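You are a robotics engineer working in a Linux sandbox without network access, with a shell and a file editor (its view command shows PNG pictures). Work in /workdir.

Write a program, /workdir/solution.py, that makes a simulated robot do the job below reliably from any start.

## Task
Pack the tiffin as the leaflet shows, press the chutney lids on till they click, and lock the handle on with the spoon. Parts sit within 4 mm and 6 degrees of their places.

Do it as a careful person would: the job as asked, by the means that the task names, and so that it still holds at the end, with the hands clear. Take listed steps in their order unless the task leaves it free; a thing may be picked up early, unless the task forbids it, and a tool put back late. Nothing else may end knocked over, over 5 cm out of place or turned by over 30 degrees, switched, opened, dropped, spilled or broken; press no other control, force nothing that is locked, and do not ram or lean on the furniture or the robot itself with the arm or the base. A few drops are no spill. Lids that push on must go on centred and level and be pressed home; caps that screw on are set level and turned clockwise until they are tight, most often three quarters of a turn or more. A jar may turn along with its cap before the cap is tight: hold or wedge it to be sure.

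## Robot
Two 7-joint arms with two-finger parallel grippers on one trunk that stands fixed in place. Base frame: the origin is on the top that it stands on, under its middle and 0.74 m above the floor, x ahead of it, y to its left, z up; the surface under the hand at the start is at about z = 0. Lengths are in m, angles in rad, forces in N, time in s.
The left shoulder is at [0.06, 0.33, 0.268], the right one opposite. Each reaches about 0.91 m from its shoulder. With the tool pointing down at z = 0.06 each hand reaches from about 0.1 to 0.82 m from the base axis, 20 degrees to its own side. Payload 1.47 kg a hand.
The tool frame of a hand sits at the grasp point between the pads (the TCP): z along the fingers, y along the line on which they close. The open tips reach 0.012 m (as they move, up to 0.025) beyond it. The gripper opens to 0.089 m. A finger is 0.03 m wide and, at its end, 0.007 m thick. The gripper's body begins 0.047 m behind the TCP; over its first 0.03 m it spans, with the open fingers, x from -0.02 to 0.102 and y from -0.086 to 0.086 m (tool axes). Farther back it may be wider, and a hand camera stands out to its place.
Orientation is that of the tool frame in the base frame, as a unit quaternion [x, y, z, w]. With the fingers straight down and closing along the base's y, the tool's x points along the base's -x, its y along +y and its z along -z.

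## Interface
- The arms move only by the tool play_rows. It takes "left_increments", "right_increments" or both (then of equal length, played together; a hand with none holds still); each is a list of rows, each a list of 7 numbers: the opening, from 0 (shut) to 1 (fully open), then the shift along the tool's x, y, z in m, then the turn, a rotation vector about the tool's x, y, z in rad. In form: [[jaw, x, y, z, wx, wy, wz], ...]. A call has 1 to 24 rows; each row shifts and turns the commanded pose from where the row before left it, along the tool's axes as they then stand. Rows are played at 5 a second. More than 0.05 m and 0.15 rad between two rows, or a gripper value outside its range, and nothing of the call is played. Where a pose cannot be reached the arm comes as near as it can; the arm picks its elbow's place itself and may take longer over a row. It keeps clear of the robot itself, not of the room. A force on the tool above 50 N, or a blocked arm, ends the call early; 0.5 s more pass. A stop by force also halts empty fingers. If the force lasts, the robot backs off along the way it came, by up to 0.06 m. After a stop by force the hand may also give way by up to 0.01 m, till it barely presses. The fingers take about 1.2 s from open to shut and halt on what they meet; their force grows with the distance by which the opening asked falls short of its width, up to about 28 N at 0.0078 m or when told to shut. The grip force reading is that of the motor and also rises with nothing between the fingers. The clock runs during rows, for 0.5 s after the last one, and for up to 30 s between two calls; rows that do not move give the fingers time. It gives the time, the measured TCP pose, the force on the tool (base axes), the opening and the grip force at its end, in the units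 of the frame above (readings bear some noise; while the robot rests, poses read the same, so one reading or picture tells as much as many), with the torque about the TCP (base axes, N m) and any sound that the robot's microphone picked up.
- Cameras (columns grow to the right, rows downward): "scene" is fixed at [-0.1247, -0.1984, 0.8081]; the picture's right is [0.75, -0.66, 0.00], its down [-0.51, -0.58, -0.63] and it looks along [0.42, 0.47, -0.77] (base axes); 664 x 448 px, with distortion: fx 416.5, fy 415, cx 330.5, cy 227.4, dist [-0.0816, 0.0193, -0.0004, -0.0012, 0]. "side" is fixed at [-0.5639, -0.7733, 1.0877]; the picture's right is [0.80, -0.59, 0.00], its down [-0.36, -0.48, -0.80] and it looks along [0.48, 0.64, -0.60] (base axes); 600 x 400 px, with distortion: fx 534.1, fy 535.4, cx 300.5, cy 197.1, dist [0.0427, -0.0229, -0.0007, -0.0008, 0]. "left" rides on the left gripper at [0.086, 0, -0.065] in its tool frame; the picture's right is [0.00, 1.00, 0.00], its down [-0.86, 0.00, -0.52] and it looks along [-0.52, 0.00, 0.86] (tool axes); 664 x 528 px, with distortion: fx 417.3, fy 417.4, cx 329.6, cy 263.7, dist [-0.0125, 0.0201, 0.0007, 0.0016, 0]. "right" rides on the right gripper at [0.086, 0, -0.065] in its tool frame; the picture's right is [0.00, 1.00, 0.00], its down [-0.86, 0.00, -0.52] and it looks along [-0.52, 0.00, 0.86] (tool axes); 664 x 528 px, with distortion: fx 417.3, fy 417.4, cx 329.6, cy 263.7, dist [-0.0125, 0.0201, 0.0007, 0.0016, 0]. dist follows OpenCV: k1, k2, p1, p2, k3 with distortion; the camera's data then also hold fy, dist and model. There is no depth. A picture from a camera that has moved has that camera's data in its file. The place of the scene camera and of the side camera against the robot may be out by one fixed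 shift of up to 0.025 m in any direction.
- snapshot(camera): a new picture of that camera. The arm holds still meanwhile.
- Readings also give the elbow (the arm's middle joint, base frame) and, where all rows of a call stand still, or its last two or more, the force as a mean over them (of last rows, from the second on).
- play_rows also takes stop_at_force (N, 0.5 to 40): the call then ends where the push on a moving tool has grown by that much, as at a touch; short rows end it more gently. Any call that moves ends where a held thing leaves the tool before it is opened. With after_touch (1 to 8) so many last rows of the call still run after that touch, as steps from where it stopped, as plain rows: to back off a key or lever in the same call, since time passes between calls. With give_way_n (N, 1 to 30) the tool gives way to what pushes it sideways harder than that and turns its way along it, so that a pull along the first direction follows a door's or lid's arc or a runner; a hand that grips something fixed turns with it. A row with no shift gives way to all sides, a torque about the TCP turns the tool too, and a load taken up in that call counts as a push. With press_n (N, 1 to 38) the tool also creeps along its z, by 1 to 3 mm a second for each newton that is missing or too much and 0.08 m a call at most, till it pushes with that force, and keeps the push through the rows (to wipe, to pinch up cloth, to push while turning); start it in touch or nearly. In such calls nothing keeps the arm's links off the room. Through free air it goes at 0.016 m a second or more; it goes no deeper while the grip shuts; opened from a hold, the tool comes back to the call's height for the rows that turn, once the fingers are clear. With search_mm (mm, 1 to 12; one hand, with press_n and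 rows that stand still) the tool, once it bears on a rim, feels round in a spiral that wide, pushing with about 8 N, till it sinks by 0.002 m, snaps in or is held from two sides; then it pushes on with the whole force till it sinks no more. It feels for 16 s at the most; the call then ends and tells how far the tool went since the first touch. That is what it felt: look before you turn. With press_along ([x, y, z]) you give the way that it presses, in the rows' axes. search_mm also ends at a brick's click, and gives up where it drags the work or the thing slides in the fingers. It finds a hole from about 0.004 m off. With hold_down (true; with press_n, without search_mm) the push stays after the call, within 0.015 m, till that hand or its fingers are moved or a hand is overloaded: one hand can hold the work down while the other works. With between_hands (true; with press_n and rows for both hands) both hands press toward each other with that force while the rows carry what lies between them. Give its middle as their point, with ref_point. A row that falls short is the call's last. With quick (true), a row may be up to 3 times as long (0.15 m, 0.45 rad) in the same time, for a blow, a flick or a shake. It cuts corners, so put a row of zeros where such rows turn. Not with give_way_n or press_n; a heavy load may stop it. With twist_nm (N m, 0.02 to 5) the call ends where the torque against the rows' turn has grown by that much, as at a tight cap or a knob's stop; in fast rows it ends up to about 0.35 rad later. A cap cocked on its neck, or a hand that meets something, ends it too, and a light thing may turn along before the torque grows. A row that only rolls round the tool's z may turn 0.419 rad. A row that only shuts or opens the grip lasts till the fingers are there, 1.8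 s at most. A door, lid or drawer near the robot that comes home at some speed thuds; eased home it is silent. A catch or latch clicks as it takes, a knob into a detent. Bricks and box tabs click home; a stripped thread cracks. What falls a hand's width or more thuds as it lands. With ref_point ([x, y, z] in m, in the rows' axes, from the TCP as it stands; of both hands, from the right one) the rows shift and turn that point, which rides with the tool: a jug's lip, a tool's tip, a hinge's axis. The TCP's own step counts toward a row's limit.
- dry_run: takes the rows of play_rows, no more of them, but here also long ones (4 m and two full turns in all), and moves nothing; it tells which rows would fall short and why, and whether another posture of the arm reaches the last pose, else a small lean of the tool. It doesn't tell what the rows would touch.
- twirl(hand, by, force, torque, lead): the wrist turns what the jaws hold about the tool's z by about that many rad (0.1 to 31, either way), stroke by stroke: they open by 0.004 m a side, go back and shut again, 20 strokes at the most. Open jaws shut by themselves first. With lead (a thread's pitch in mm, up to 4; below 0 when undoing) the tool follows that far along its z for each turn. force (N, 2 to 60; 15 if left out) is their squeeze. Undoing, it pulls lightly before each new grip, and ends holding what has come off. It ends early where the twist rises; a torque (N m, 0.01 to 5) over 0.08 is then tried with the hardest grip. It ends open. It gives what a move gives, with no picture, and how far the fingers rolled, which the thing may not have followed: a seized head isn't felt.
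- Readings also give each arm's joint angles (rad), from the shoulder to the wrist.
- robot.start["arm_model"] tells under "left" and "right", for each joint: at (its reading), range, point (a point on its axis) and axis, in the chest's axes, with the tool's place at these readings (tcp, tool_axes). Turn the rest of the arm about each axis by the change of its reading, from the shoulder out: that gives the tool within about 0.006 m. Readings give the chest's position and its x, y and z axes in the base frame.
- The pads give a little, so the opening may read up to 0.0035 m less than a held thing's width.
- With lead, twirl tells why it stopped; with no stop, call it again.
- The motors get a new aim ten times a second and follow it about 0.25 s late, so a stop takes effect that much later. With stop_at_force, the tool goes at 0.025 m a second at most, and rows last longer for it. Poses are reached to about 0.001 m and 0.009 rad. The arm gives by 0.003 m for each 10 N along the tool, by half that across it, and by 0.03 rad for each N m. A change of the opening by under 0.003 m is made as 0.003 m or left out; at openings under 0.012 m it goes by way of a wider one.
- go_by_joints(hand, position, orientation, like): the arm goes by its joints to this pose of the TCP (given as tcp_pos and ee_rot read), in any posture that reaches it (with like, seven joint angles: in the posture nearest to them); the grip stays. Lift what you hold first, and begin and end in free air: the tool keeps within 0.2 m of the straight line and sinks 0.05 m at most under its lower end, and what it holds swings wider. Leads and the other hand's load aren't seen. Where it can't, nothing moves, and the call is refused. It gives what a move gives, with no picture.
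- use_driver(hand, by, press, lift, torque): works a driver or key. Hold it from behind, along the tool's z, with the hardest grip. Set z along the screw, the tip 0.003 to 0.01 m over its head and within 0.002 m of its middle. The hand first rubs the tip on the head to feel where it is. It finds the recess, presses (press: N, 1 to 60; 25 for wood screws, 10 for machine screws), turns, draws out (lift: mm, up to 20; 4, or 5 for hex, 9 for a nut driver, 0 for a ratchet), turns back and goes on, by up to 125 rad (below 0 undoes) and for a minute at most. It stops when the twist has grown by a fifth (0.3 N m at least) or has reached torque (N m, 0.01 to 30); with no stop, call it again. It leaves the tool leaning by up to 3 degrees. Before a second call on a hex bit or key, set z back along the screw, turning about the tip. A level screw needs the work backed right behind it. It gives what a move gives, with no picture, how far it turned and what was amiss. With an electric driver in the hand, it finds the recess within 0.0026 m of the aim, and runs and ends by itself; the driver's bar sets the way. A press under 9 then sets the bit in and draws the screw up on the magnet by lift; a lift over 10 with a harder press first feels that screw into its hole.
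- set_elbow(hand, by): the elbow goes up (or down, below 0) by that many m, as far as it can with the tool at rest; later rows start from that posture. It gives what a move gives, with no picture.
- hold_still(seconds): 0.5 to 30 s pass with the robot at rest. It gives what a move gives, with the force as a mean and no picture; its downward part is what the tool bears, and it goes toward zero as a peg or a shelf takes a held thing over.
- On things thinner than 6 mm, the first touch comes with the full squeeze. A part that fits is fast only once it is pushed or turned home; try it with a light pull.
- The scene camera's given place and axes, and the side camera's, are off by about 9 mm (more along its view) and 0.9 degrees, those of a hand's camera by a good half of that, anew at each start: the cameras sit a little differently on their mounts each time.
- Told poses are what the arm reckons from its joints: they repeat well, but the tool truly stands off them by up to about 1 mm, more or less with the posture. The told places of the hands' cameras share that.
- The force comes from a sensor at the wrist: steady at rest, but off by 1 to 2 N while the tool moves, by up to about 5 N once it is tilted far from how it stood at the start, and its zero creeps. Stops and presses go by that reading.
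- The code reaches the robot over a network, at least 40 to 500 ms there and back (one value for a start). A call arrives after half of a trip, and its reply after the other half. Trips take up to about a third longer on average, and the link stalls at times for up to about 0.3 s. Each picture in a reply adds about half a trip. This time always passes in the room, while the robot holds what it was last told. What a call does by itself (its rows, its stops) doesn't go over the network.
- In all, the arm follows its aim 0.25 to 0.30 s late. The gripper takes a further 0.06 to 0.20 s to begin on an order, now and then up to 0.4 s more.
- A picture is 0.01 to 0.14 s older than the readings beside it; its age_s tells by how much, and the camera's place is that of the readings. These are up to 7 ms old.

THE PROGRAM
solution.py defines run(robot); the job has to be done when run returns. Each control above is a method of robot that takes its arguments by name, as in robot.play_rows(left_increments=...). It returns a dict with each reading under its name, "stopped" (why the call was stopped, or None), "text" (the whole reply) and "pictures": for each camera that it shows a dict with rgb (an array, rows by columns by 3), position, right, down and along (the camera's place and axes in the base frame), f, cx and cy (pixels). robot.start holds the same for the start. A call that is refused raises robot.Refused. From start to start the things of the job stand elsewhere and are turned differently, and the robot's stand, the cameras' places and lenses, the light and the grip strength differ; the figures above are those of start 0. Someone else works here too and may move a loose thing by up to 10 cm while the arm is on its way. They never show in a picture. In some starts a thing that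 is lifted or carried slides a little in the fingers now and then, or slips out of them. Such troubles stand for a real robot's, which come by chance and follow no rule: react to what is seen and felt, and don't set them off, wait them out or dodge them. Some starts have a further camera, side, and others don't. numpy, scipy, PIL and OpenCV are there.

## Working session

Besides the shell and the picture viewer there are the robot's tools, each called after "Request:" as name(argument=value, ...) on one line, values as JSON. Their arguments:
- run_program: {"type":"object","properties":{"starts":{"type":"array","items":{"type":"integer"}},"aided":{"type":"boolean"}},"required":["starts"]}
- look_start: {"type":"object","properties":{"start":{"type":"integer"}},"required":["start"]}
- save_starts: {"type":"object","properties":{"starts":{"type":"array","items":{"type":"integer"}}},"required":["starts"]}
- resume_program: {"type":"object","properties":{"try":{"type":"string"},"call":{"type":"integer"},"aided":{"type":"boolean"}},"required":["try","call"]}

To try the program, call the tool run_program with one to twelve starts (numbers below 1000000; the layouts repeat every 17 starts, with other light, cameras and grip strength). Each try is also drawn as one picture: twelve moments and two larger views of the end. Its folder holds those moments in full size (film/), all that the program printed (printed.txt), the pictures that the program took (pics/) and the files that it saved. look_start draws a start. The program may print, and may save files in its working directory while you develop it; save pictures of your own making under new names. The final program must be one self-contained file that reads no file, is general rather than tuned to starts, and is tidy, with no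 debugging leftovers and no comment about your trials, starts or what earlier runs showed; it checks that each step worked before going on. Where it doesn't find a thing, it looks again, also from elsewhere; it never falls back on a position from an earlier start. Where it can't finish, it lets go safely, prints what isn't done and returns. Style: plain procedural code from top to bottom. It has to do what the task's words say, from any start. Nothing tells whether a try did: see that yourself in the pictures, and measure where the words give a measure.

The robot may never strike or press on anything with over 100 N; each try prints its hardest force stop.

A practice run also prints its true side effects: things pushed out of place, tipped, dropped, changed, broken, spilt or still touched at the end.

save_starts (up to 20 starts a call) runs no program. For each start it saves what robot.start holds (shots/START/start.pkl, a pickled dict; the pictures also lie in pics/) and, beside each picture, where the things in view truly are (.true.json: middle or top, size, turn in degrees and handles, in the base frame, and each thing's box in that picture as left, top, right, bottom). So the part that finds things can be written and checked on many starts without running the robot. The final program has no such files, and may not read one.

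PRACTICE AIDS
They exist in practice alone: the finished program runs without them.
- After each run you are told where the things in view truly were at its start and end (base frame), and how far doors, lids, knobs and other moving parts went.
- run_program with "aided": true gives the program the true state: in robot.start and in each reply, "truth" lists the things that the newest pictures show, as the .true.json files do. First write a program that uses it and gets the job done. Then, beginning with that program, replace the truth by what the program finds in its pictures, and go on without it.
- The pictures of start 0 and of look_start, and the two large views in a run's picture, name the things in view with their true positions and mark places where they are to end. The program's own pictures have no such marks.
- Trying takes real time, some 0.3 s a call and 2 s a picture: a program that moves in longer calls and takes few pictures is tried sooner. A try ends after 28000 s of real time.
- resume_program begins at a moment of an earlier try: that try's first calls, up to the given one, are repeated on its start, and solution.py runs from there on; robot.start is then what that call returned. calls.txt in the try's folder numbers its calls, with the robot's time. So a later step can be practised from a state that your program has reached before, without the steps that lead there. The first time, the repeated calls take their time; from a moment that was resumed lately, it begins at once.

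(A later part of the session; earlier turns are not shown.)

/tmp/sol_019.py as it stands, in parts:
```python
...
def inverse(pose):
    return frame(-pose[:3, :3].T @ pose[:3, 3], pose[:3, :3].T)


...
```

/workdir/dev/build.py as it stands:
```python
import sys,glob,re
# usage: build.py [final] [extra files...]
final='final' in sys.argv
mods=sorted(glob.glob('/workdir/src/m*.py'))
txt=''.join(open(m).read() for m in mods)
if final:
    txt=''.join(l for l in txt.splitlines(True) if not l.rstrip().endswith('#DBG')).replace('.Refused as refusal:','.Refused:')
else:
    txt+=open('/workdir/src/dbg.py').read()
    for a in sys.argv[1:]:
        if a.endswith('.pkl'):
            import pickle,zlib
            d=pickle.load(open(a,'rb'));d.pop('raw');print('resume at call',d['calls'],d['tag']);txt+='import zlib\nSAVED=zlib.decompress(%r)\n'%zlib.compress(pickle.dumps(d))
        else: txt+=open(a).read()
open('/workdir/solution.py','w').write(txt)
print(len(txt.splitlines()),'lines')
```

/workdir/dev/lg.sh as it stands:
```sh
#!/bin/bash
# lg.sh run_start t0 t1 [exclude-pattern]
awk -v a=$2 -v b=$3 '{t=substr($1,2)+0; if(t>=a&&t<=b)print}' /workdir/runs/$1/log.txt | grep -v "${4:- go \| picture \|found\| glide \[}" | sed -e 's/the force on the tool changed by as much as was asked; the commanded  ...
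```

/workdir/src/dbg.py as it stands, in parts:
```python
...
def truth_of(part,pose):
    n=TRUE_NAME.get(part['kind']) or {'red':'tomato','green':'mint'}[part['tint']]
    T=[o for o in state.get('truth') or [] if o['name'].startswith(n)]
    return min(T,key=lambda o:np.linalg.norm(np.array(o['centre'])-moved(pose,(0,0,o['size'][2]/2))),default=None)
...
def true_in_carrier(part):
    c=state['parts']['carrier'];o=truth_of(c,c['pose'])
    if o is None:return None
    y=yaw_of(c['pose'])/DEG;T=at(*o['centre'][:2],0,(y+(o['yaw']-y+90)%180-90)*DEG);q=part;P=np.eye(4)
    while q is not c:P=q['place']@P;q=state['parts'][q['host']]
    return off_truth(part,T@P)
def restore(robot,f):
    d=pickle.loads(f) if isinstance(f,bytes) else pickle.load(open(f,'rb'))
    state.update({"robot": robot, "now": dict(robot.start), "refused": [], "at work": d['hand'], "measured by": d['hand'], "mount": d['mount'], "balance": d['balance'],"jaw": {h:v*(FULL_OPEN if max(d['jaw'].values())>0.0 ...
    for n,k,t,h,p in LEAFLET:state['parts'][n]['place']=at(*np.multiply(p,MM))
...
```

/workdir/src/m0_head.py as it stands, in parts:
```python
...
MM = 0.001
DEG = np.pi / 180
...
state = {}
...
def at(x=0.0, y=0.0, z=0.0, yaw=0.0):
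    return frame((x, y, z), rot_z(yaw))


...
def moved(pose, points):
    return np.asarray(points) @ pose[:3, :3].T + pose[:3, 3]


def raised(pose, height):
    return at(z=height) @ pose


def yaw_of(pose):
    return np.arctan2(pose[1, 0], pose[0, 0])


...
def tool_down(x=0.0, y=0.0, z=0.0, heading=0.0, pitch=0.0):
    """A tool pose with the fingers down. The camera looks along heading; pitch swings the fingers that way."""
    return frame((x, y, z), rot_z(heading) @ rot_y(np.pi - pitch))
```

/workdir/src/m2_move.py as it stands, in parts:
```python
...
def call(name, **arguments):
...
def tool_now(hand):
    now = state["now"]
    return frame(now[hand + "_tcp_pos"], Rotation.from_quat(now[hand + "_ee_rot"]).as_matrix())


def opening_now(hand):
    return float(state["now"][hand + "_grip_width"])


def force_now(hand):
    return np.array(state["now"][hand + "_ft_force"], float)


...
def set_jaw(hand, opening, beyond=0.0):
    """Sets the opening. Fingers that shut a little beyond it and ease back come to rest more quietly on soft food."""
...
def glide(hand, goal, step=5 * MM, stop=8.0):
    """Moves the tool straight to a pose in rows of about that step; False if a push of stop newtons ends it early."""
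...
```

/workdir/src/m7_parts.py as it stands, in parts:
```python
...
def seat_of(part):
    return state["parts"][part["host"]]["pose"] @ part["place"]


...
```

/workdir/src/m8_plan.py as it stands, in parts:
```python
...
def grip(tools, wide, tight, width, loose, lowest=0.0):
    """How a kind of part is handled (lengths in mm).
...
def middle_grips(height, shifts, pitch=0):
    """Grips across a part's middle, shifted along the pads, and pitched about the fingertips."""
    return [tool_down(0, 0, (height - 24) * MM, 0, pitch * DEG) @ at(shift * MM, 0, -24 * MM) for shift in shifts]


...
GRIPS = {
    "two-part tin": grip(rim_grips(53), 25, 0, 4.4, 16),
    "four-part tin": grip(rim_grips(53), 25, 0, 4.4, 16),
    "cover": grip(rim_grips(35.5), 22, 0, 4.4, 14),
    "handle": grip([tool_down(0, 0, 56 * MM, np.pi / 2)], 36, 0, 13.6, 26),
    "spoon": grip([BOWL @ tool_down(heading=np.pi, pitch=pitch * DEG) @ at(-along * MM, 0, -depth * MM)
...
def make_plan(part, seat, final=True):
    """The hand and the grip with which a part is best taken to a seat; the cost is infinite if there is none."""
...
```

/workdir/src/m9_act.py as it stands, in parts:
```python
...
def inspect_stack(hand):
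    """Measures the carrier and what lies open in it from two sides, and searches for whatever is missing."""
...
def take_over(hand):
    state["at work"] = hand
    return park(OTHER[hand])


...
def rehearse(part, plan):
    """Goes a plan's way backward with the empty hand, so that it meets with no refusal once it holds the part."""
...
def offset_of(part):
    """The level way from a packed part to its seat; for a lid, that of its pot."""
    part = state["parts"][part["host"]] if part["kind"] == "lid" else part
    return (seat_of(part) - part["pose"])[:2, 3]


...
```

```bash
cd /workdir && python3 - <<'E'
import glob,re,numpy as np,collections
np.set_printoptions(precision=1,suppress=True,linewidth=200)
D=collections.defaultdict(list)
for f in sorted(glob.glob('runs/039_*/log.txt')):
    for l in open(f):
        m=re.match(r'\[(.*?)\]  hold (.*?) (-?[\d.]+) (-?[\d.]+) off grip \[(.*?)\] slid \[(.*?)\] true (.*)',l)
        if m:
            s=np.array(m[6].split(),float);a,b=float(m[3]),float(m[4]);k=m[2].split()[-1]
            D[k].append([a,b,s[0],s[2],s[4]/17.45])
            if b>0.35 and (b>a+0.12 and k!='roll' or abs(s[2])>2):print(f[9:16],m[1],m[2],a,b,s[[0,1,2,4]],m[7])
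for k,v in D.items():v=np.array(v);print(k,len(v),np.median(v,0).round(2).tolist(),np.percentile(abs(v[:,2:]),85,axis=0))
E
cat > dev/x.py <<'E'
def run(robot):
    restore(robot,SAVED);h=state['at work']
    def snap():call('snapshot',camera=h);return true_in_carrier(part)
    def rd():return f"{opening_now(h)*1000:.1f}/{state['now'][h+'_grasp_force']} {force_now(h)}"
    part=state['parts']['first roll'];inspect_stack(h)
    GRIPS['packed roll']=grip(middle_grips(44.2,(0,8,-8)),30,15,16,26)
    plan=make_plan(part,seat_of(part));h=plan['hand'];take_over(h);rehearse(part,plan)
    low=part['pose']@plan['pick_turn']@plan['tool'];C=state['parts']['carrier']['pose'][:3,:3]
    glide(h,raised(low,0.01));print(snap())
    for d,x in ((offset_of(part),15),(C[:2,0]*0.004,15),(-C[:2,0]*0.004,13),(C[:2,1]*0.003,13),(-C[:2,1]*0.003,11),(C[:2,0]*0.004,11)):
        glide(h,low,MM,2);s=f'{x} z{(tool_now(h)-low)[2,3]*1000:.1f} '
        set_jaw(h,(x+4)*MM);s+=rd();set_jaw(h,x*MM,MM);s+=' '+rd()+' '+snap()
        low=at(*d)@low;glide(h,low,0.7*MM,2.5);s+=' > '+rd()+' '+snap()
        set_jaw(h,0.028);print(s,'open',snap())
    glide(h,raised(low,0.02))
E
grep "picture 4[23] " runs/039_start22/log.txt; python3 dev/build.py runs/039_start22/p042.pkl dev/x.py
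```

```text
start17 281.2 lower tin 0.23 0.66 [-0.9  0.1  1.4 -2.6] [ 0.1 -0.4 -0.9] y0.1 t0/0 0.0043
start17 293.0 lower tin 0.42 0.64 [-0.6  0.1  1.   0.3] [-0.  -0.6 -0.6] y0.1 t0/0 0.0043
start17 606.2 middle tin 0.5 0.83 [ 0.   0.2  0.7 -1.7] [-0.  -0.6 -0.7] y0.7 t1/0 0.0048
start17 655.5 middle tin 0.6 0.75 [ 0.2  0.1  0.3 -3.3] [-0.2  0.1 -0.1] y0.7 t1/0 0.0043
start17 665.4 middle tin 0.55 0.75 [ 0.1  0.1  0.4 -0.2] [ 0.4  0.1 -0. ] y0.8 t1/0 0.0043
start17 1277.7 upper tin 0.4 0.82 [ -0.9   0.3   0.8 -10.2] [ 0.4 -0.3 -1.3] y0.5 t1/0 0.0043
start17 1322.4 upper tin 0.44 0.81 [-1.   0.3  0.8 -5.9] [-0.2 -0.5 -1.7] y0.2 t1/0 0.0043
start17 1327.5 upper tin 0.49 0.82 [-1.   0.2  0.9 -1.7] [-0.1 -0.3 -1.1] y0.5 t1/0 0.0043
start17 1332.4 upper tin 0.6 0.81 [-0.9  0.2  0.7 -3.4] [-0.2  0.2 -1.4] y0.5 t1/0 0.0043
start17 1550.2 second laddu 0.38 0.54 [-0.4 -0.4  0.7 -1.5] [ 1.4  0.4 -2.9] y0.0 t34/0 0.0319
start17 1555.2 second laddu 0.46 0.67 [-0.2 -0.4  0.8 -0.3] [ 1.4  0.7 -2.6] y0.0 t34/0 0.0319
start17 1830.4 fourth laddu 0.49 0.74 [-0.4  0.4 -0.1 -2.5] [-0.3 -1.  -2.4] y0.0 t35/0 0.0307
start17 1835.4 fourth laddu 0.42 0.68 [-0.6  0.4 -0.2 -0.1] [ 0.4 -1.1 -2.7] y0.0 t35/0 0.0307
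start17 1908.2 cover 0.18 0.6 [ -0.4  -0.1   1.8 -11.9] [-0.5  0.1 -0.8] y-0.9 t1/0 0.0043
start21 273.6 lower tin 0.61 0.75 [ 0.9 -0.3 -0.4 -4.4] [-0.6 -0.5  0. ] y0.2 t0/0 0.0043
start21 286.1 lower tin 0.56 0.75 [ 0.9 -0.2 -0.6 -5.9] [ 0.3 -0.   0.5] y-0.2 t0/0 0.0043
start21 295.6 lower tin 0.62 0.75 [ 0.7 -0.1 -0.6 -7.3] [ 0.3 -0.   0.4] y-0.2 t0/0 0.0043
start21 657.9 middle tin 0.22 0.66 [-0.2  0.1  1.7 -2.2] [-0.4 -0.7 -2.1] y-1.1 t0/0 0.0043
start21 710.5 middle tin 0.24 0.67 [-0.9  0.   1.9 -1.6] [ 0.4 -1.  -2.3] y-1.1 t0/0 0.0043
start21 1523.4 upper tin 0.53 0.72 [-0.5  0.2  0.8 -1.3] [ 0.3 -0.1 -0.2] y-0.3 t0/0 0.0043
start21 1656.4 first laddu 0.45 0.58 [-0.3  0.5 -0.1 -0.8] [ 0.9  0.2 -3.5] y0.0 t35/0 0.0321
start21 1662.1 first laddu 0.57 0.74 [-0.2  0.4 -0.5 -4.5] [ 1.3  0.5 -2.5] y0.0 t35/0 0.0321
start21 1844.6 second laddu 0.58 0.74 [ 0.4  0.1 -1.1  1.5] [ 1.5 -0.6 -2.3] y0.0 t34/0 0.0313
start21 2258.6 cover 0.28 0.56 [ 0.9 -0.6  0.4  6.1] [ 0.4 -0.4 -0.9] y2.1 t1/0 0.0049
start21 2274.0 cover 0.28 0.54 [ 1.  -0.5 -0.2 20.9] [ 0.3 -0.5 -0.2] y2.1 t1/0 0.0049
start21 2283.5 cover 0.31 0.54 [ 1.  -0.5 -0.6 16.3] [-0.5 -0.2  0.5] y2.1 t0/1 0.0049
start21 2292.9 cover 0.28 0.45 [ 1.4 -0.2 -0.7 32. ] [ 0.2 -0.1 -0.7] y1.1 t1/1 0.0049
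start21 2303.4 cover 0.17 0.4 [ 0.5 -0.1 -2.8  7.6] [-0.4 -0.2  0.7] y1.1 t4/2 0.0049
start21 2323.0 cover 0.21 0.39 [ -0.6  -0.   -0.9 -10.8] [ 0.8 -0.3  0.3] y1.1 t3/0 0.0049
start21 2395.5 handle 0.63 0.92 [-1.7 -0.1  0.2 -3. ] [0.2 1.1 0.8] y-0.0 t0/0 0.0135
start22 241.0 lower tin 0.39 0.82 [ -0.1  -0.2   1.1 -44. ] [ 0.2 -0.4 -1.8] y-0.4 t2/0 0.0045
start22 258.6 lower tin 0.43 0.76 [  0.3   0.    1.2 -37.9] [ 0.  -0.1 -1.4] y-0.5 t2/3 0.0045
start22 572.8 middle tin 0.37 0.73 [-0.4 -0.2  2.6  8.4] [ 0.  -0.7 -1.7] y-0.2 t0/0 0.0045
start22 622.1 middle tin 0.37 0.7 [ 0.1  0.   1.9 21.6] [ 0.5  0.1 -2.4] y-0.2 t1/1 0.0045
start22 630.7 middle tin 0.4 0.71 [ 0.7  0.1  1.5 21. ] [ 0.6  0.  -2. ] y-0.2 t1/1 0.0045
start22 641.5 middle tin 0.38 0.71 [-0.2 -0.   2.1 17.6] [ 0.9  0.  -2.2] y-0.2 t1/1 0.0045
start22 649.8 middle tin 0.39 0.71 [ 0.1 -0.2  2.5 13.9] [ 0.3 -0.2 -2.2] y-0.2 t1/1 0.0045
start22 658.5 middle tin 0.42 0.69 [ 0.2  0.1  1.9 21.8] [ 0.7 -0.7 -2.2] y-0.2 t1/1 0.0045
start22 1150.2 upper tin 0.13 0.81 [ -0.3  -0.3   5.5 -12.8] [ 0.8 -0.3 -6. ] y0.7 t1/0 0.0045
start22 1184.8 upper tin 0.01 0.72 [ -0.4  -0.   11.  -17.3] [  0.7   0.2 -11.5] y0.7 t1/1 0.0045
start22 1194.1 upper tin -0.01 0.75 [ -0.2  -0.   10.8 -17.3] [  0.3  -0.2 -11.2] y0.8 t1/1 0.0045
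start22 1204.0 upper tin 0.01 0.74 [-0.1 -0.1 10.3 -9.7] [  0.9  -0.6 -10.9] y0.8 t1/1 0.0045
start22 1448.9 second laddu 0.53 0.89 [0.3 0.5 0.1 0.4] [ 0.5 -0.  -3.1] y0.0 t35/0 0.0317
start22 1626.9 third laddu 0.36 0.73 [ 0.9  0.7 -0.2 -1.1] [ 0.6 -0.6 -2.9] y0.0 t35/0 0.0328
start22 1631.9 third laddu 0.47 0.83 [ 1.1  0.7 -0.4  4.5] [ 0.5  0.  -2.4] y0.0 t35/0 0.0328
start22 1883.7 cover 0.38 0.61 [ 0.5  0.  -0.4 12.3] [-0.3 -0.1 -0.5] y-0.9 t1/0 0.0045
start22 1904.3 cover 0.38 0.57 [ 0.4  0.1  0.3 13.1] [ 0.1  0.  -0.7] y-0.9 t1/0 0.0045
start22 1915.6 cover 0.31 0.5 [ 0.5  0.2 -0.  13.6] [-0.5 -0.7 -0.7] y-0.9 t1/0 0.0045
start22 1921.4 cover 0.28 0.54 [ 0.9  0.2  0.9 11.1] [-0.1 -0.5 -1.2] y-0.5 t2/1 0.0045
start22 1933.9 cover 0.3 0.53 [0.5 0.1 0.  9. ] [ 0.5 -0.6  0.1] y-0.5 t1/1 0.0045
start22 1942.6 cover 0.36 0.52 [ 0.6  0.1  0.3 10.6] [-0.   0.  -1.1] y-0.5 t1/1 0.0045
start22 1951.8 cover 0.3 0.5 [0.9 0.1 0.5 7.7] [-0.  0. -1.] y-0.5 t1/1 0.0045
start22 1956.8 cover 0.32 0.54 [ 0.7  0.2 -0.2 15.7] [-0.2  0.2 -0.5] y-0.5 t1/1 0.0045
start22 2022.0 handle 0.64 0.9 [-1.2 -0.2  0.3 -2.2] [-0.5  1.   0.4] y0.2 t0/0 0.0136
start27 313.0 lower tin 0.46 0.76 [ 0.5  0.3  0.5 -7.3] [-0.3  0.1  0.2] y1.5 t0/0 0.0043
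start27 1260.7 upper tin 0.59 0.8 [ 0.8 -0.  -0.2 -1.1] [-0.2 -0.8 -1. ] y0.8 t0/0 0.0043
start27 1402.8 first laddu 0.6 0.76 [ 0.7  0.5 -0.3  0.1] [ 1.   0.8 -2.6] y0.0 t35/0 0.0329
start27 2024.5 fourth laddu 0.51 0.81 [ 0.9 -0.  -0.1  3. ] [ 0.2 -0.4 -2.6] y0.0 t34/0 0.0316
start27 2030.3 fourth laddu 0.51 0.73 [ 1.1 -0.1 -0.4  4. ] [ 0.  -0.8 -3.1] y0.0 t34/0 0.0316
start27 2147.2 cover 0.42 0.67 [-0.1  0.1  0.3 10. ] [-0.2 -0.5 -0.8] y-0.5 t1/0 0.0043
start27 2233.6 handle 0.65 0.95 [-0.6  0.6  0.6  0.3] [-0.4  0.3  1. ] y-0.5 t0/0 0.0136
start31 1195.4 upper tin 0.43 0.82 [ 0.9 -0.1 -2.   3.6] [ 0.4  0.1 -0.5] y-0.9 t0/0 0.0043
start31 1231.7 upper tin 0.57 0.82 [ 1.1 -0.2 -1.6  0.3] [-0.5 -0.1 -0.6] y-1.1 t0/0 0.0043
start31 1239.4 upper tin 0.56 0.83 [ 0.3 -0.4 -1.1  6.4] [-0.1 -0.1 -0.6] y-1.1 t0/0 0.0043
start31 1338.3 first laddu 0.45 0.74 [-0.6 -0.3  2.  -3.1] [ 0.2 -1.4 -2.5] y0.0 t35/0 0.0304
start31 1343.5 first laddu 0.4 0.67 [-0.8 -0.2  2.1 -4.2] [ 0.  -0.8 -2.7] y0.0 t35/0 0.0304
start31 1608.1 third laddu 0.12 0.36 [-0.2 -0.2 -1.9 -4. ] [ 1.6 -0.6 -1.7] y0.0 t39/0 0.0321
start31 1613.2 third laddu 0.14 0.52 [-0.2 -0.1 -1.5 -7.1] [ 1.5 -0.7 -2.6] y0.0 t39/0 0.0321
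start31 1777.4 fourth laddu 0.5 0.76 [ 0.5  0.3 -1.2  0.4] [ 0.2  0.2 -2.4] y0.0 t34/0 0.0316
start31 1782.5 fourth laddu 0.64 0.84 [ 0.6  0.1 -1.1 -1.3] [-0.2 -0.9 -2.4] y0.0 t34/0 0.0316
start31 1857.9 cover 0.35 0.57 [-0.4  0.2  1.3 -9.7] [-0.3 -0.7 -0.9] y0.4 t1/0 0.0043
start31 1958.8 handle 0.71 0.9 [-0.2  0.5  0.2  1.2] [ 0.6  0.5 -2.5] y-0.4 t0/0 0.014
start31 1973.1 handle 0.41 0.8 [-0.5  0.7 -0.2  1. ] [ 0.1  0.4 -2.5] y-0.4 t0/0 0.014
start31 1985.6 handle 0.39 0.64 [-0.4  0.6 -0.6  2.8] [-0.3  0.2 -2.1] y-0.4 t0/0 0.014
start31 1994.8 handle 0.46 0.63 [-0.3  0.5 -0.7  4.4] [-0.2  0.5 -2.9] y-0.4 t0/0 0.014
start31 1999.7 handle 0.62 0.85 [-0.2  0.5 -0.3  2.7] [ 0.6  0.  -2.8] y-0.4 t0/0 0.014
start31 2013.0 handle 0.51 0.68 [-0.1  0.4 -0.2  1.4] [ 0.5  0.2 -2.9] y-0.4 t0/0 0.014
start31 2022.0 handle 0.44 0.62 [-0.2  0.6 -0.5  4.3] [-0.2  0.8 -2.9] y-0.4 t0/0 0.014
start31 2030.3 handle 0.4 0.71 [-0.2  0.7 -0.4  1.2] [ 0.   0.5 -2.8] y-0.4 t0/0 0.014
start31 2040.9 handle 0.39 0.66 [-0.4  0.6 -0.2  1.3] [ 0.4  0.8 -2.3] y-0.4 t0/0 0.014
start31 2050.3 handle 0.51 0.67 [-0.   0.5 -0.3  1.7] [ 0.3  0.2 -2.9] y-0.3 t0/0 0.014
start31 2055.4 handle 0.54 0.79 [-0.3  0.6 -0.1  2.5] [ 0.4  0.1 -2.8] y-0.3 t0/0 0.014
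start31 2064.5 handle 0.31 0.63 [ -0.7   0.4   1.2 -19.6] [ 0.   0.5 -2.4] y-0.2 t0/0 0.014
tin 38 [0.45, 0.75, 0.0, 0.8, -0.1] [0.9 2.3 1. ]
roll 26 [0.53, 0.7, 0.05, -0.4, 0.11] [0.8 1.3 0.7]
pot 20 [0.84, 0.83, 0.1, 0.15, -0.07] [0.7 0.4 0.2]
lid 23 [0.81, 0.8, 0.1, -0.2, 0.03] [0.7 0.5 0.4]
laddu 42 [0.57, 0.74, 0.25, -0.1, -0.02] [0.8 1.2 0.3]
cover 17 [0.3, 0.54, 0.5, 0.0, 0.61] [1.  1.1 0.9]
handle 16 [0.51, 0.75, -0.3, -0.2, 0.08] [0.7 0.6 0.2]
spoon 11 [0.7, 0.7, 0.1, -0.4, 0.5] [0.6 0.9 0.8]
[413.9]   picture 42 right inspect
[419.7]   picture 43 right inspect
resume at call 205 inspect
1825 lines
```

Request:
resume_program(try="039_start22", call=205, aided=true)

```text
start 22: the program ran to its end; ended at 493 s after 65 calls; force stops 0; side effects: none; picture: runs/040_start22/film.png
truly, at the start (base frame, m): tiffin carrier middle [0.27, 0.11, 0.09], turned -83.0 degrees; two-part tiffin tin middle [0.213, 0.286, 0.025], turned -76.0 degrees; two-part tiffin tin middle [0.157, 0.48, 0.025], turned -7.0 degrees; four-part tiffin tin middle [0.468, 0.462, 0.025], turned 1.0 degrees; shallow tiffin cover middle [0.456, 0.273, 0.009], turned -99.0 degrees; carrying handle middle [0.446, 0.125, 0.025], turned -2.0 degrees; locking spoon middle [0.499, -0.137, 0.019], turned -93.0 degrees; cheela roll middle [0.198, -0.048, 0.015], turned -4.0 degrees; cheela roll middle [0.196, -0.108, 0.015], turned 1.0 degrees; laddu middle [0.163, -0.166, 0.019], turned 88.0 degrees; laddu middle [0.162, -0.228, 0.019], turned 158.0 degrees; laddu middle [0.225, -0.168, 0.019], turned -132.0 degrees; laddu middle [0.224, -0.23, 0.019], turned -62.0 degrees; mint chutney pot middle [0.34, -0.27, 0.014], turned 82.0 degrees; tomato chutney pot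 middle [0.542, -0.302, 0.014], turned 7.0 degrees; chutney pot lid middle [0.602, -0.164, 0.005], turned 96.0 degrees
truly, at the end (base frame, m): tiffin carrier middle [0.271, 0.11, 0.09], turned -83.0 degrees; two-part tiffin tin middle [0.27, 0.11, 0.029], turned -83.0 degrees; four-part tiffin tin middle [0.468, 0.462, 0.025], turned 1.0 degrees; shallow tiffin cover middle [0.456, 0.273, 0.009], turned -99.0 degrees; carrying handle middle [0.446, 0.125, 0.025], turned -2.0 degrees; locking spoon middle [0.499, -0.137, 0.019], turned -93.0 degrees; cheela roll middle [0.292, 0.111, 0.022], turned -83.0 degrees; cheela roll middle [0.196, -0.108, 0.015], turned 1.0 degrees; laddu middle [0.163, -0.166, 0.019], turned 88.0 degrees; laddu middle [0.162, -0.228, 0.019], turned 158.0 degrees; laddu middle [0.225, -0.168, 0.019], turned -132.0 degrees; laddu middle [0.224, -0.23, 0.019], turned -62.0 degrees; mint chutney pot middle [0.34, -0.27, 0.014], turned 82.0 degrees; tomato chutney pot middle [0.542, -0.302, 0.014], turned 7.0 degrees; chutney pot lid middle [0.602, -0.164, 0.005], turned 96.0 degrees; chutney pot lid middle [0.407, -0.062, 0.005], turned -43.0 degrees
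[-0.9  6.3  1. ] y1.0 t31/0
15 z0.2 18.9/0.1 [ 0.2 -0.7  0.2] 14.1/0.2 [-0.1 -0.7  0.9] [-0.8  7.3  1. ] y1.0 t32/0 > 14.1/0.4 [0.3 0.2 1.7] [-0.1  5.2  0. ] y1.0 t23/0 open [0.2 7.2 1. ] y1.0 t31/0
15 z0.8 18.9/0.3 [ 0.6 -0.3  0.6] 14.1/0.3 [ 0.5 -0.5  1.1] [-0.1  5.2  0. ] y1.0 t22/0 > 14.1/0.3 [0.9 0.4 1.5] [0.8 4.1 0. ] y0.0 t23/0 open [1.1 6.1 1. ] y0.0 t31/0
13 z0.7 16.8/0.1 [ 0.7 -0.6  0.8] 12.0/0.1 [ 0.5 -0.8  0.9] [0.8 4.1 1. ] y0.0 t22/0 > 12.0/0.0 [ 0.2 -0.4  0.8] [-0.3  3.2  1. ] y0.0 t20/0 open [-0.1  5.2  1. ] y0.0 t31/0
13 z0.4 17.3/0.4 [ 0.1 -0.7  0.3] 12.0/0.1 [ 0.1 -0.6  1. ] [-0.5  1.2  1. ] y0.0 t28/0 > 12.0/0.0 [-0.1 -0.7  0.7] [-1.2  4.3  1. ] y1.0 t32/0 open [-1.3  3.3  1. ] y1.0 t31/0
11 z0.8 15.2/0.1 [ 0.2 -0.8 -0.1] 9.9/0.2 [ 0.2 -0.6  1. ] [-1.2  4.3  0. ] y1.0 t31/0 > 9.9/0.3 [ 0.2 -0.8  0.9] [-1.3  3.3  0. ] y1.0 t26/0 open [-1.2  4.3  1. ] y1.0 t31/0
11 z0.1 15.2/0.0 [ 0.5 -0.4  0.5] 9.9/0.0 [ 0.5 -0.5  0.6] [-1.4  2.3  1. ] y1.0 t24/0 > 10.4/0.1 [0.3 0.  1.5] [1.6 2.  0. ] y1.0 t30/0 open [1.6 2.  1. ] y0.0 t31/0
```

```bash
cd /workdir && for s in "21 2250 2345" "22 1880 1975" "31 1955 2085" "21 1000 1450"; do set -- $s; echo "== $s"; dev/lg.sh 039_start$1 $2 $3 | grep "lowered\|track.*hold\|SHOVED\|snap\|click" | sed -e 's/lead \[[^]]*\]//' -e 's/moved.*true/true/' | cut -c1-130; done
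```

```text
== 21 2250 2345
[2258.6] track carrier 0.54 true [ 0.4 -0.6 0.6] y0.6 t0/0 hold cover
[2270.8] lowered cover [0. 0.] 27.8 at [-0.1 -0.3]  [ 0.6 -2.1 0.9] [0.14, -0.04, -0.1]
[2280.3] lowered cover [1. 0.] 28.2 at [ 0.8 -0.6]  [ 0.8 -2.4 1.3] [0.22, -0.02, -0.1]
[2289.6] lowered cover [-0.2 1. ] 30.2 at [-0.1 0.8]  [ 0.9 -1.4 0.4] [0.16, 0.0, -0.11]
[2300.1] lowered cover [-0.9 -0.4] 29.1 at [-1.7 -1.3]  [ 0.3 -1.4 2.5] [0.25, 0.05, -0.1]
[2319.8] lowered cover [ 0.6 -0.8] 4.9 at [ 1. -0.8]  [ 0.2 -1. 1.1] [0.19, -0.03, -0.04]
[2325.3] SHOVED mint chutney pot [0. 2. 0.] play_rows
[2331.0] lowered cover [0.6 0.8] 1.0 at [0.7 0.4]  [ 0. -1.7 0.8] [0.24, -0.03, -0.04]
== 22 1880 1975
[1883.7] track carrier 0.59 true [-0.1 0.7 1.3] y0.3 t0/0 hold cover
[1901.4] lowered cover [0. 0.] 9.1 at [-0.8 -0.9]  [ 0.2 -0.3 -0.3] [0.06, -0.17, 0.05]
[1912.7] lowered cover [1. 0.] 5.0 at [ 1. -0.4]  [-1.2 -0.8 0.5] [0.11, -0.16, 0.01]
[1918.5] lowered cover [-0.2 1. ] 13.7 at [0. 0.8]  [-0.6 -1.2 -0.4] [0.09, -0.14, 0.04]
[1930.9] SHOVED tiffin carrier [-2. -1. 0.] play_rows
[1930.9] lowered cover [-0.9 -0.4] 3.1 at [-1. -0.4]  [-0.4 -0.6 0.6] [0.08, -0.12, 0.02]
[1939.7] lowered cover [ 0.6 -0.8] 5.0 at [ 0.4 -0.5]  [-1.3 -0.4 0.1] [0.06, -0.18, 0.01]
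[1948.9] lowered cover [0.6 0.8] 4.8 at [0.3 0.4]  [-1.2 -1.1 -0.1] [0.08, -0.14, 0.03]
[1953.9] lowered cover [-0.9 0.4] 12.8 at [-0.6 0.2]  [-1. -1.3 -0.6] [0.06, -0.19, 0.05]
[1967.8] lowered cover [-0.2 -1. ] 1.0 at [ 0.3 -1. ]  [-1.1 -0.1 0.4] [0.01, -0.15, -0.02]
== 31 1955 2085
[1958.8] track carrier 0.77 true [0. 0.3 1.2] y-0.6 t0/0 hold handle
[1970.1] lowered handle [0. 0.] 11.9 at [-0.1 0.2]  [1.2 0.6 0.1] [-0.14, -0.04, -0.03]
[1982.7] lowered handle [1. 0.] 3.4 at [ 1.5 -0.4]  [0.4 0.9 1.4] [-0.18, 0.05, -0.04]
[1991.9] lowered handle [-0.2 1. ] 3.8 at [0.1 1. ]  [-0.3 0.6 1.5] [-0.1, -0.01, -0.04]
[1996.7] lowered handle [-0.9 -0.4] 13.3 at [-0.4 0.2]  [ 0.9 0.6 -0.1] [-0.12, 0.02, -0.05]
[2010.1] lowered handle [ 0.6 -0.8] 3.5 at [ 1. -1.]  [0. 0.4 0.9] [-0.06, 0.01, -0.03]
[2019.1] lowered handle [0.6 0.8] 3.4 at [0.5 1.3]  [-0.2 0.7 0.8] [-0.1, -0.02, -0.04]
[2025.0] SHOVED mint chutney pot [-2. -1. 0.] play_rows
[2027.3] SHOVED tiffin carrier [-2. -1. 0.] play_rows
[2027.3] lowered handle [-0.9 0.4] 6.7 at [-0.7 1. ]  [0.9 0.2 0.2] [-0.08, -0.04, -0.03]
[2029.1] SHOVED tomato chutney pot [-2. 0. 0.] play_rows
[2038.0] lowered handle [-0.2 -1. ] 3.7 at [-0.6 -0.8]  [-0.1 0.7 0.7] [-0.09, 0.01, -0.03]
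[2047.4] lowered handle [2. 0.] 3.5 at [ 1.7 -0.2]  [-0.2 0.6 1.3] [-0.1, 0.01, -0.03]
[2052.5] lowered handle [0.8 1.8] 11.7 at [1. 1.4]  [-0.3 -0.1 0.2] [-0.17, 0.03, -0.04]
[2061.6] lowered handle [-1.3 1.5] 11.4 at [-1.2 1.5]  [0.5 0. 0.1] [-0.16, 0.04, -0.03]
[2074.3] lowered handle [-1.9 -0.6] 2.6 at [-1.9 -0.5]  [-0.4 0.3 1.5] [-0.05, -0.01, -0.04]
== 21 1000 1450
[1001.9] track red pot 0.76 true [ 0. -0.5 -0.1] y0.0 t0/0 hold red lid
[1008.5] track red pot 0.74 true [-0.1 -0.4 -0.1] y0.0 t0/0 hold red lid
[1020.5] lowered red lid [0. 0.] 6.1 at [-0. 0.1]  [-0.6 -0.8 0. ] [0.11, -0.12, 0.0]
[1028.0] lowered red lid [1. 0.] 7.0 at [0.5 0.7]  [-0.6 -0.8 -0.2] [0.13, -0.08, 0.01]
[1035.6] lowered red lid [-0.2 1. ] 6.5 at [0.1 0.5]  [-0.7 -0.9 0.3] [0.13, -0.12, 0.01]
[1043.4] lowered red lid [-0.9 -0.4] 6.8 at [-0.6 -0. ]  [-0.4 -0.8 0.2] [0.12, -0.08, 0.0]
[1051.3] lowered red lid [ 0.6 -0.8] 6.6 at [ 0.6 -0.8]  [-0.6 -0.4 -0.7] [0.08, -0.09, 0.0]
[1058.9] lowered red lid [0.6 0.8] 6.7 at [0.3 0.8]  [-0.7 -0.7 0. ] [0.1, -0.12, 0.01]
[1066.3] lowered red lid [-0.9 0.4] 7.4 at [-1.2 0.9]  [-0.7 -0.6 0.1] [0.1, -0.11, 0.01]
[1074.0] lowered red lid [-0.2 -1. ] 6.4 at [-0.3 -0.3]  [-0.9 -0.8 0.1] [0.13, -0.16, 0.0]
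[1081.2] lowered red lid [2. 0.] 7.7 at [2.2 0.4]  [-1. -0.8 0.2] [0.1, -0.12, 0.01]
[1088.4] lowered red lid [0.8 1.8] 8.0 at [0.7 2.1]  [-0.8 -0.6 -0.1] [0.11, -0.11, 0.0]
[1097.0] lowered red lid [-1.3 1.5] 7.3 at [-0.7 1.4]  [-0.6 -0.8 0.4] [0.09, -0.12, 0.0]
[1104.5] lowered red lid [-1.9 -0.6] 7.5 at [-1.7 -0.4]  [-0.9 -0.8 0.1] [0.12, -0.15, 0.01]
[1112.5] lowered red lid [-0.3 -2. ] 5.9 at [-0.4 -1.7]  [-1. -0.8 -0.2] [0.14, -0.15, 0.0]
[1120.2] lowered red lid [ 1.7 -1.1] 7.4 at [ 1.1 -0.6]  [-0.9 -0.6 0. ] [0.09, -0.12, 0.0]
[1127.4] lowered red lid [1.7 1.1] 8.1 at [2. 1.2]  [-0.9 -0.5 0.3] [0.1, -0.15, 0.0]
[1135.6] lowered red lid [-0.3 2. ] 8.0 at [-0.6 1.3]  [-0.5 -0.4 0.1] [0.07, -0.11, 0.01]
[1144.1] lowered red lid [-1.9 0.6] 7.8 at [-1.8 1.1]  [-0.7 -0.7 0.4] [0.11, -0.1, 0.01]
[1151.7] lowered red lid [-1.3 -1.5] 6.6 at [-1.2 -1.2]  [-0.4 -0.8 0. ] [0.12, -0.09, 0.01]
[1159.9] lowered red lid [ 0.8 -1.8] 6.2 at [ 0.3 -1.3]  [-0.6 -0.9 -0.3] [0.15, -0.1, -0.01]
[1169.2] track red pot 0.77 true [-0. -0.8 -0.1] y0.0 t0/0 hold red lid
[1176.0] track red pot 0.74 true [ 0. -0.7 -0.1] y0.0 t0/0 hold red lid
[1188.0] lowered red lid [0. 0.] 6.6 at [0.3 0.4]  [-0.7 -0.9 -0.1] [0.12, -0.1, 0.0]
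[1195.8] lowered red lid [1. 0.] 6.7 at [0.5 0.3]  [-0.6 -1.1 0. ] [0.16, -0.07, 0.0]
[1203.4] lowered red lid [-0.2 1. ] 7.0 at [-0.4 0.7]  [-0.9 -1.2 -0.2] [0.16, -0.13, 0.0]
[1211.2] lowered red lid [-0.9 -0.4] 6.7 at [-0.9 -0.4]  [-0.3 -0.7 0.3] [0.13, -0.08, 0.0]
[1219.4] lowered red lid [ 0.6 -0.8] 6.2 at [ 0.5 -0.1]  [-0.5 -0.7 -0.4] [0.13, -0.07, 0.0]
[1226.8] lowered red lid [0.6 0.8] 7.5 at [0.7 0.9]  [-0.5 -1.2 -0.7] [0.19, -0.07, 0.0]
[1234.3] lowered red lid [-0.9 0.4] 7.4 at [-0.9 0.7]  [-0.6 -1. 0. ] [0.14, -0.12, 0.0]
[1243.6] lowered red lid [-0.2 -1. ] 2.0 at [-0.7 -0.5]  [-0.8 -0.7 0.5] [0.13, -0.11, 0.0]
[1279.1] said play_rows heard: snap
[1281.7] SHOVED tomato chutney pot [-1. -2. 0.] play_rows
[1321.1] SHOVED tomato chutney pot [1. 3. 0.] play_rows
[1384.9] track green pot 0.64 true [-0.1 -0.1 -0.5] y0.0 t0/0 hold green lid
[1391.5] track green pot 0.58 true [-0.2 -0.1 -0.5] y0.0 t0/0 hold green lid
[1405.1] lowered green lid [0. 0.] 1.0 at [-0.1 0.2]  [-0.6 -1.2 -0.1] [0.16, -0.09, 0.0]
[1438.0] said play_rows heard: snap
```

```bash
cd /workdir && cat > dev/x.py <<'E'
def true_pose(part,pose):
    o=truth_of(part,pose);per=part['form']['period']/DEG or 360
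    y=yaw_of(pose)/DEG;y=y+((o['yaw']-y+per/2)%per-per/2)*bool(part['form']['period'])
    return at(*o['centre'][:2],pose[2,3],y*DEG),o
def run(robot):
    restore(robot,SAVED);h=state['at work']
    def snap():call('snapshot',camera=h)
    def rd():return f"{opening_now(h)*1000:.1f}/{state['now'][h+'_grasp_force']}"
    snap()
    for name,z in (('first roll',0.0325),('second roll',0.036)):
        part=state['parts'][name];home=part['pose'].copy();home[2,3]=0.004
        if (home@tool_down())[:3,0]@tool_now(h)[:3,0]<0:home=home@at(yaw=np.pi)
        pose=home;out=[];tool=tool_down(z=z)
        glide(h,raised(pose@tool,0.025))
        for d in [8]*5+[11]*6+[13]*6+[15]*6+[18]*6:
            pose,o=true_pose(part,pose);glide(h,pose@tool,2.5*MM)
            set_jaw(h,25.2*MM,MM);z0=tool_now(h)[2,3];s=f"z{z0*1000-4:.1f} {rd()}"
            glide(h,raised(home@tool,d*MM));s+=f" {(tool_now(h)[2,3]-z0)*1000:.0f}"
            set_jaw(h,0.0305);set_jaw(h,0.036);snap();o=truth_of(part,home)
            out.append(s+f" y{moved(inverse(home),o['centre'])[1]*1000:.0f} t{o['tilt']}")
            if o['tilt']>10:break
        print(' | '.join(out));set_jaw(h,0.042);glide(h,raised(pose@tool,0.035))
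E
python3 dev/build.py runs/025_start20/p037.pkl dev/x.py
```

```text
resume at call 155 pick first roll
1832 lines
```

Request:
resume_program(try="025_start20", call=155, aided=true)

```text
start 20: the program ran to its end; ended at 753 s after 296 calls; force stops 0; side effects: none; picture: runs/041_start20/film.png
truly, at the start (base frame, m): tiffin carrier middle [0.295, 0.005, 0.09], turned -87.0 degrees; two-part tiffin tin middle [0.228, 0.185, 0.025], turned 70.0 degrees; two-part tiffin tin middle [0.218, 0.373, 0.025], turned 118.0 degrees; four-part tiffin tin middle [0.5, 0.364, 0.025], turned -94.0 degrees; shallow tiffin cover middle [0.436, 0.17, 0.009], turned -79.0 degrees; carrying handle middle [0.459, -0.034, 0.025], turned 2.0 degrees; locking spoon middle [0.489, -0.243, 0.019], turned -89.0 degrees; cheela roll middle [0.322, -0.168, 0.015], turned -1.0 degrees; cheela roll middle [0.323, -0.228, 0.015], turned 4.0 degrees; laddu middle [0.293, -0.287, 0.019], turned 91.0 degrees; laddu middle [0.293, -0.349, 0.019], turned 161.0 degrees; laddu middle [0.355, -0.286, 0.019], turned -129.0 degrees; laddu middle [0.355, -0.348, 0.019], turned -59.0 degrees; mint chutney pot middle [0.436, -0.15, 0.014], turned 88.0 degrees; tomato chutney pot middle [0.085, -0.205, 0.014], turned -88.0 degrees; chutney pot lid middle [0.582, -0.243, 0.005], turned -152.0 degrees
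truly, at the end (base frame, m): tiffin carrier middle [0.294, 0.005, 0.09], turned -87.0 degrees; two-part tiffin tin middle [0.294, 0.004, 0.029], turned 93.0 degrees; two-part tiffin tin middle [0.218, 0.373, 0.025], turned 118.0 degrees; four-part tiffin tin middle [0.5, 0.364, 0.025], turned -94.0 degrees; shallow tiffin cover middle [0.436, 0.17, 0.009], turned -79.0 degrees; carrying handle middle [0.459, -0.034, 0.025], turned 2.0 degrees; locking spoon middle [0.489, -0.243, 0.019], turned -89.0 degrees; cheela roll middle [0.323, -0.171, 0.016], turned -1.0 degrees; cheela roll middle [0.324, -0.231, 0.016], turned 4.0 degrees; laddu middle [0.285, -0.291, 0.018], turned 93.0 degrees; laddu middle [0.294, -0.358, 0.018], turned 163.0 degrees; laddu middle [0.363, -0.289, 0.018], turned -127.0 degrees; laddu middle [0.36, -0.341, 0.018], turned -57.0 degrees; mint chutney pot middle [0.436, -0.15, 0.014], turned 88.0 degrees; tomato chutney pot middle [0.085, -0.205, 0.014], turned -88.0 degrees; chutney pot lid middle [0.582, -0.243, 0.005], turned -152.0 degrees
z33.8 25.2/2.0 8 y-0 t0 | z34.1 25.2/1.8 7 y1 t0 | z33.3 25.2/1.8 8 y1 t0 | z33.5 25.2/2.2 7 y2 t0 | z33.0 25.6/2.2 8 y3 t0 | z33.0 25.2/2.4 11 y4 t0 | z34.0 25.2/2.1 11 y-0 t0 | z33.3 25.6/2.5 11 y-1 t0 | z33.1 25.6/2.2 11 y3 t0 | z33.5 25.6/2.2 11 y-1 t0 | z33.2 25.6/2.5 11 y3 t0 | z33.2 25.2/1.5 13 y5 t0 | z33.3 25.2/2.0 13 y3 t0 | z33.4 25.2/1.6 13 y-0 t0 | z33.7 25.6/2.2 13 y-1 t0 | z33.4 25.6/2.1 12 y2 t0 | z33.2 25.2/2.4 13 y-2 t0 | z33.1 25.2/1.7 15 y1 t0 | z33.2 25.6/1.9 15 y4 t31
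z36.8 24.8/0.4 8 y0 t0 | z36.7 25.2/1.6 8 y0 t0 | z36.8 25.2/1.1 8 y0 t0 | z36.8 25.2/0.5 8 y1 t0 | z37.0 23.9/1.9 8 y0 t0 | z36.9 24.5/1.6 11 y0 t0 | z36.7 25.2/1.1 11 y0 t0 | z36.8 24.8/1.1 11 y0 t0 | z36.6 25.2/1.5 11 y0 t0 | z36.5 24.8/1.3 11 y2 t0 | z36.8 24.8/1.1 11 y0 t0 | z36.7 25.2/0.8 13 y2 t0 | z36.1 25.2/1.3 13 y0 t0 | z36.1 24.8/1.6 13 y0 t0 | z36.8 24.8/1.4 13 y0 t0 | z36.9 25.2/1.0 11 y1 t0 | z35.4 25.6/1.5 13 y0 t0 | z35.2 25.2/1.3 15 y-1 t0 | z35.6 25.2/2.1 15 y-0 t0 | z35.7 25.2/1.7 14 y-1 t0 | z35.4 25.2/1.8 15 y0 t0 | z35.2 25.2/1.7 15 y-1 t0 | z34.9 25.2/2.1 16 y-1 t0 | z35.2 25.2/1.6 18 y-0 t0 | z34.9 25.2/1.9 18 y-1 t0 | z34.7 25.2/2.4 18 y-4 t0 | z34.7 25.2/2.3 18 y-1 t0 | z34.8 25.2/1.6 18 y-3 t0 | z34.5 25.2/2.2 18 y3 t31
```

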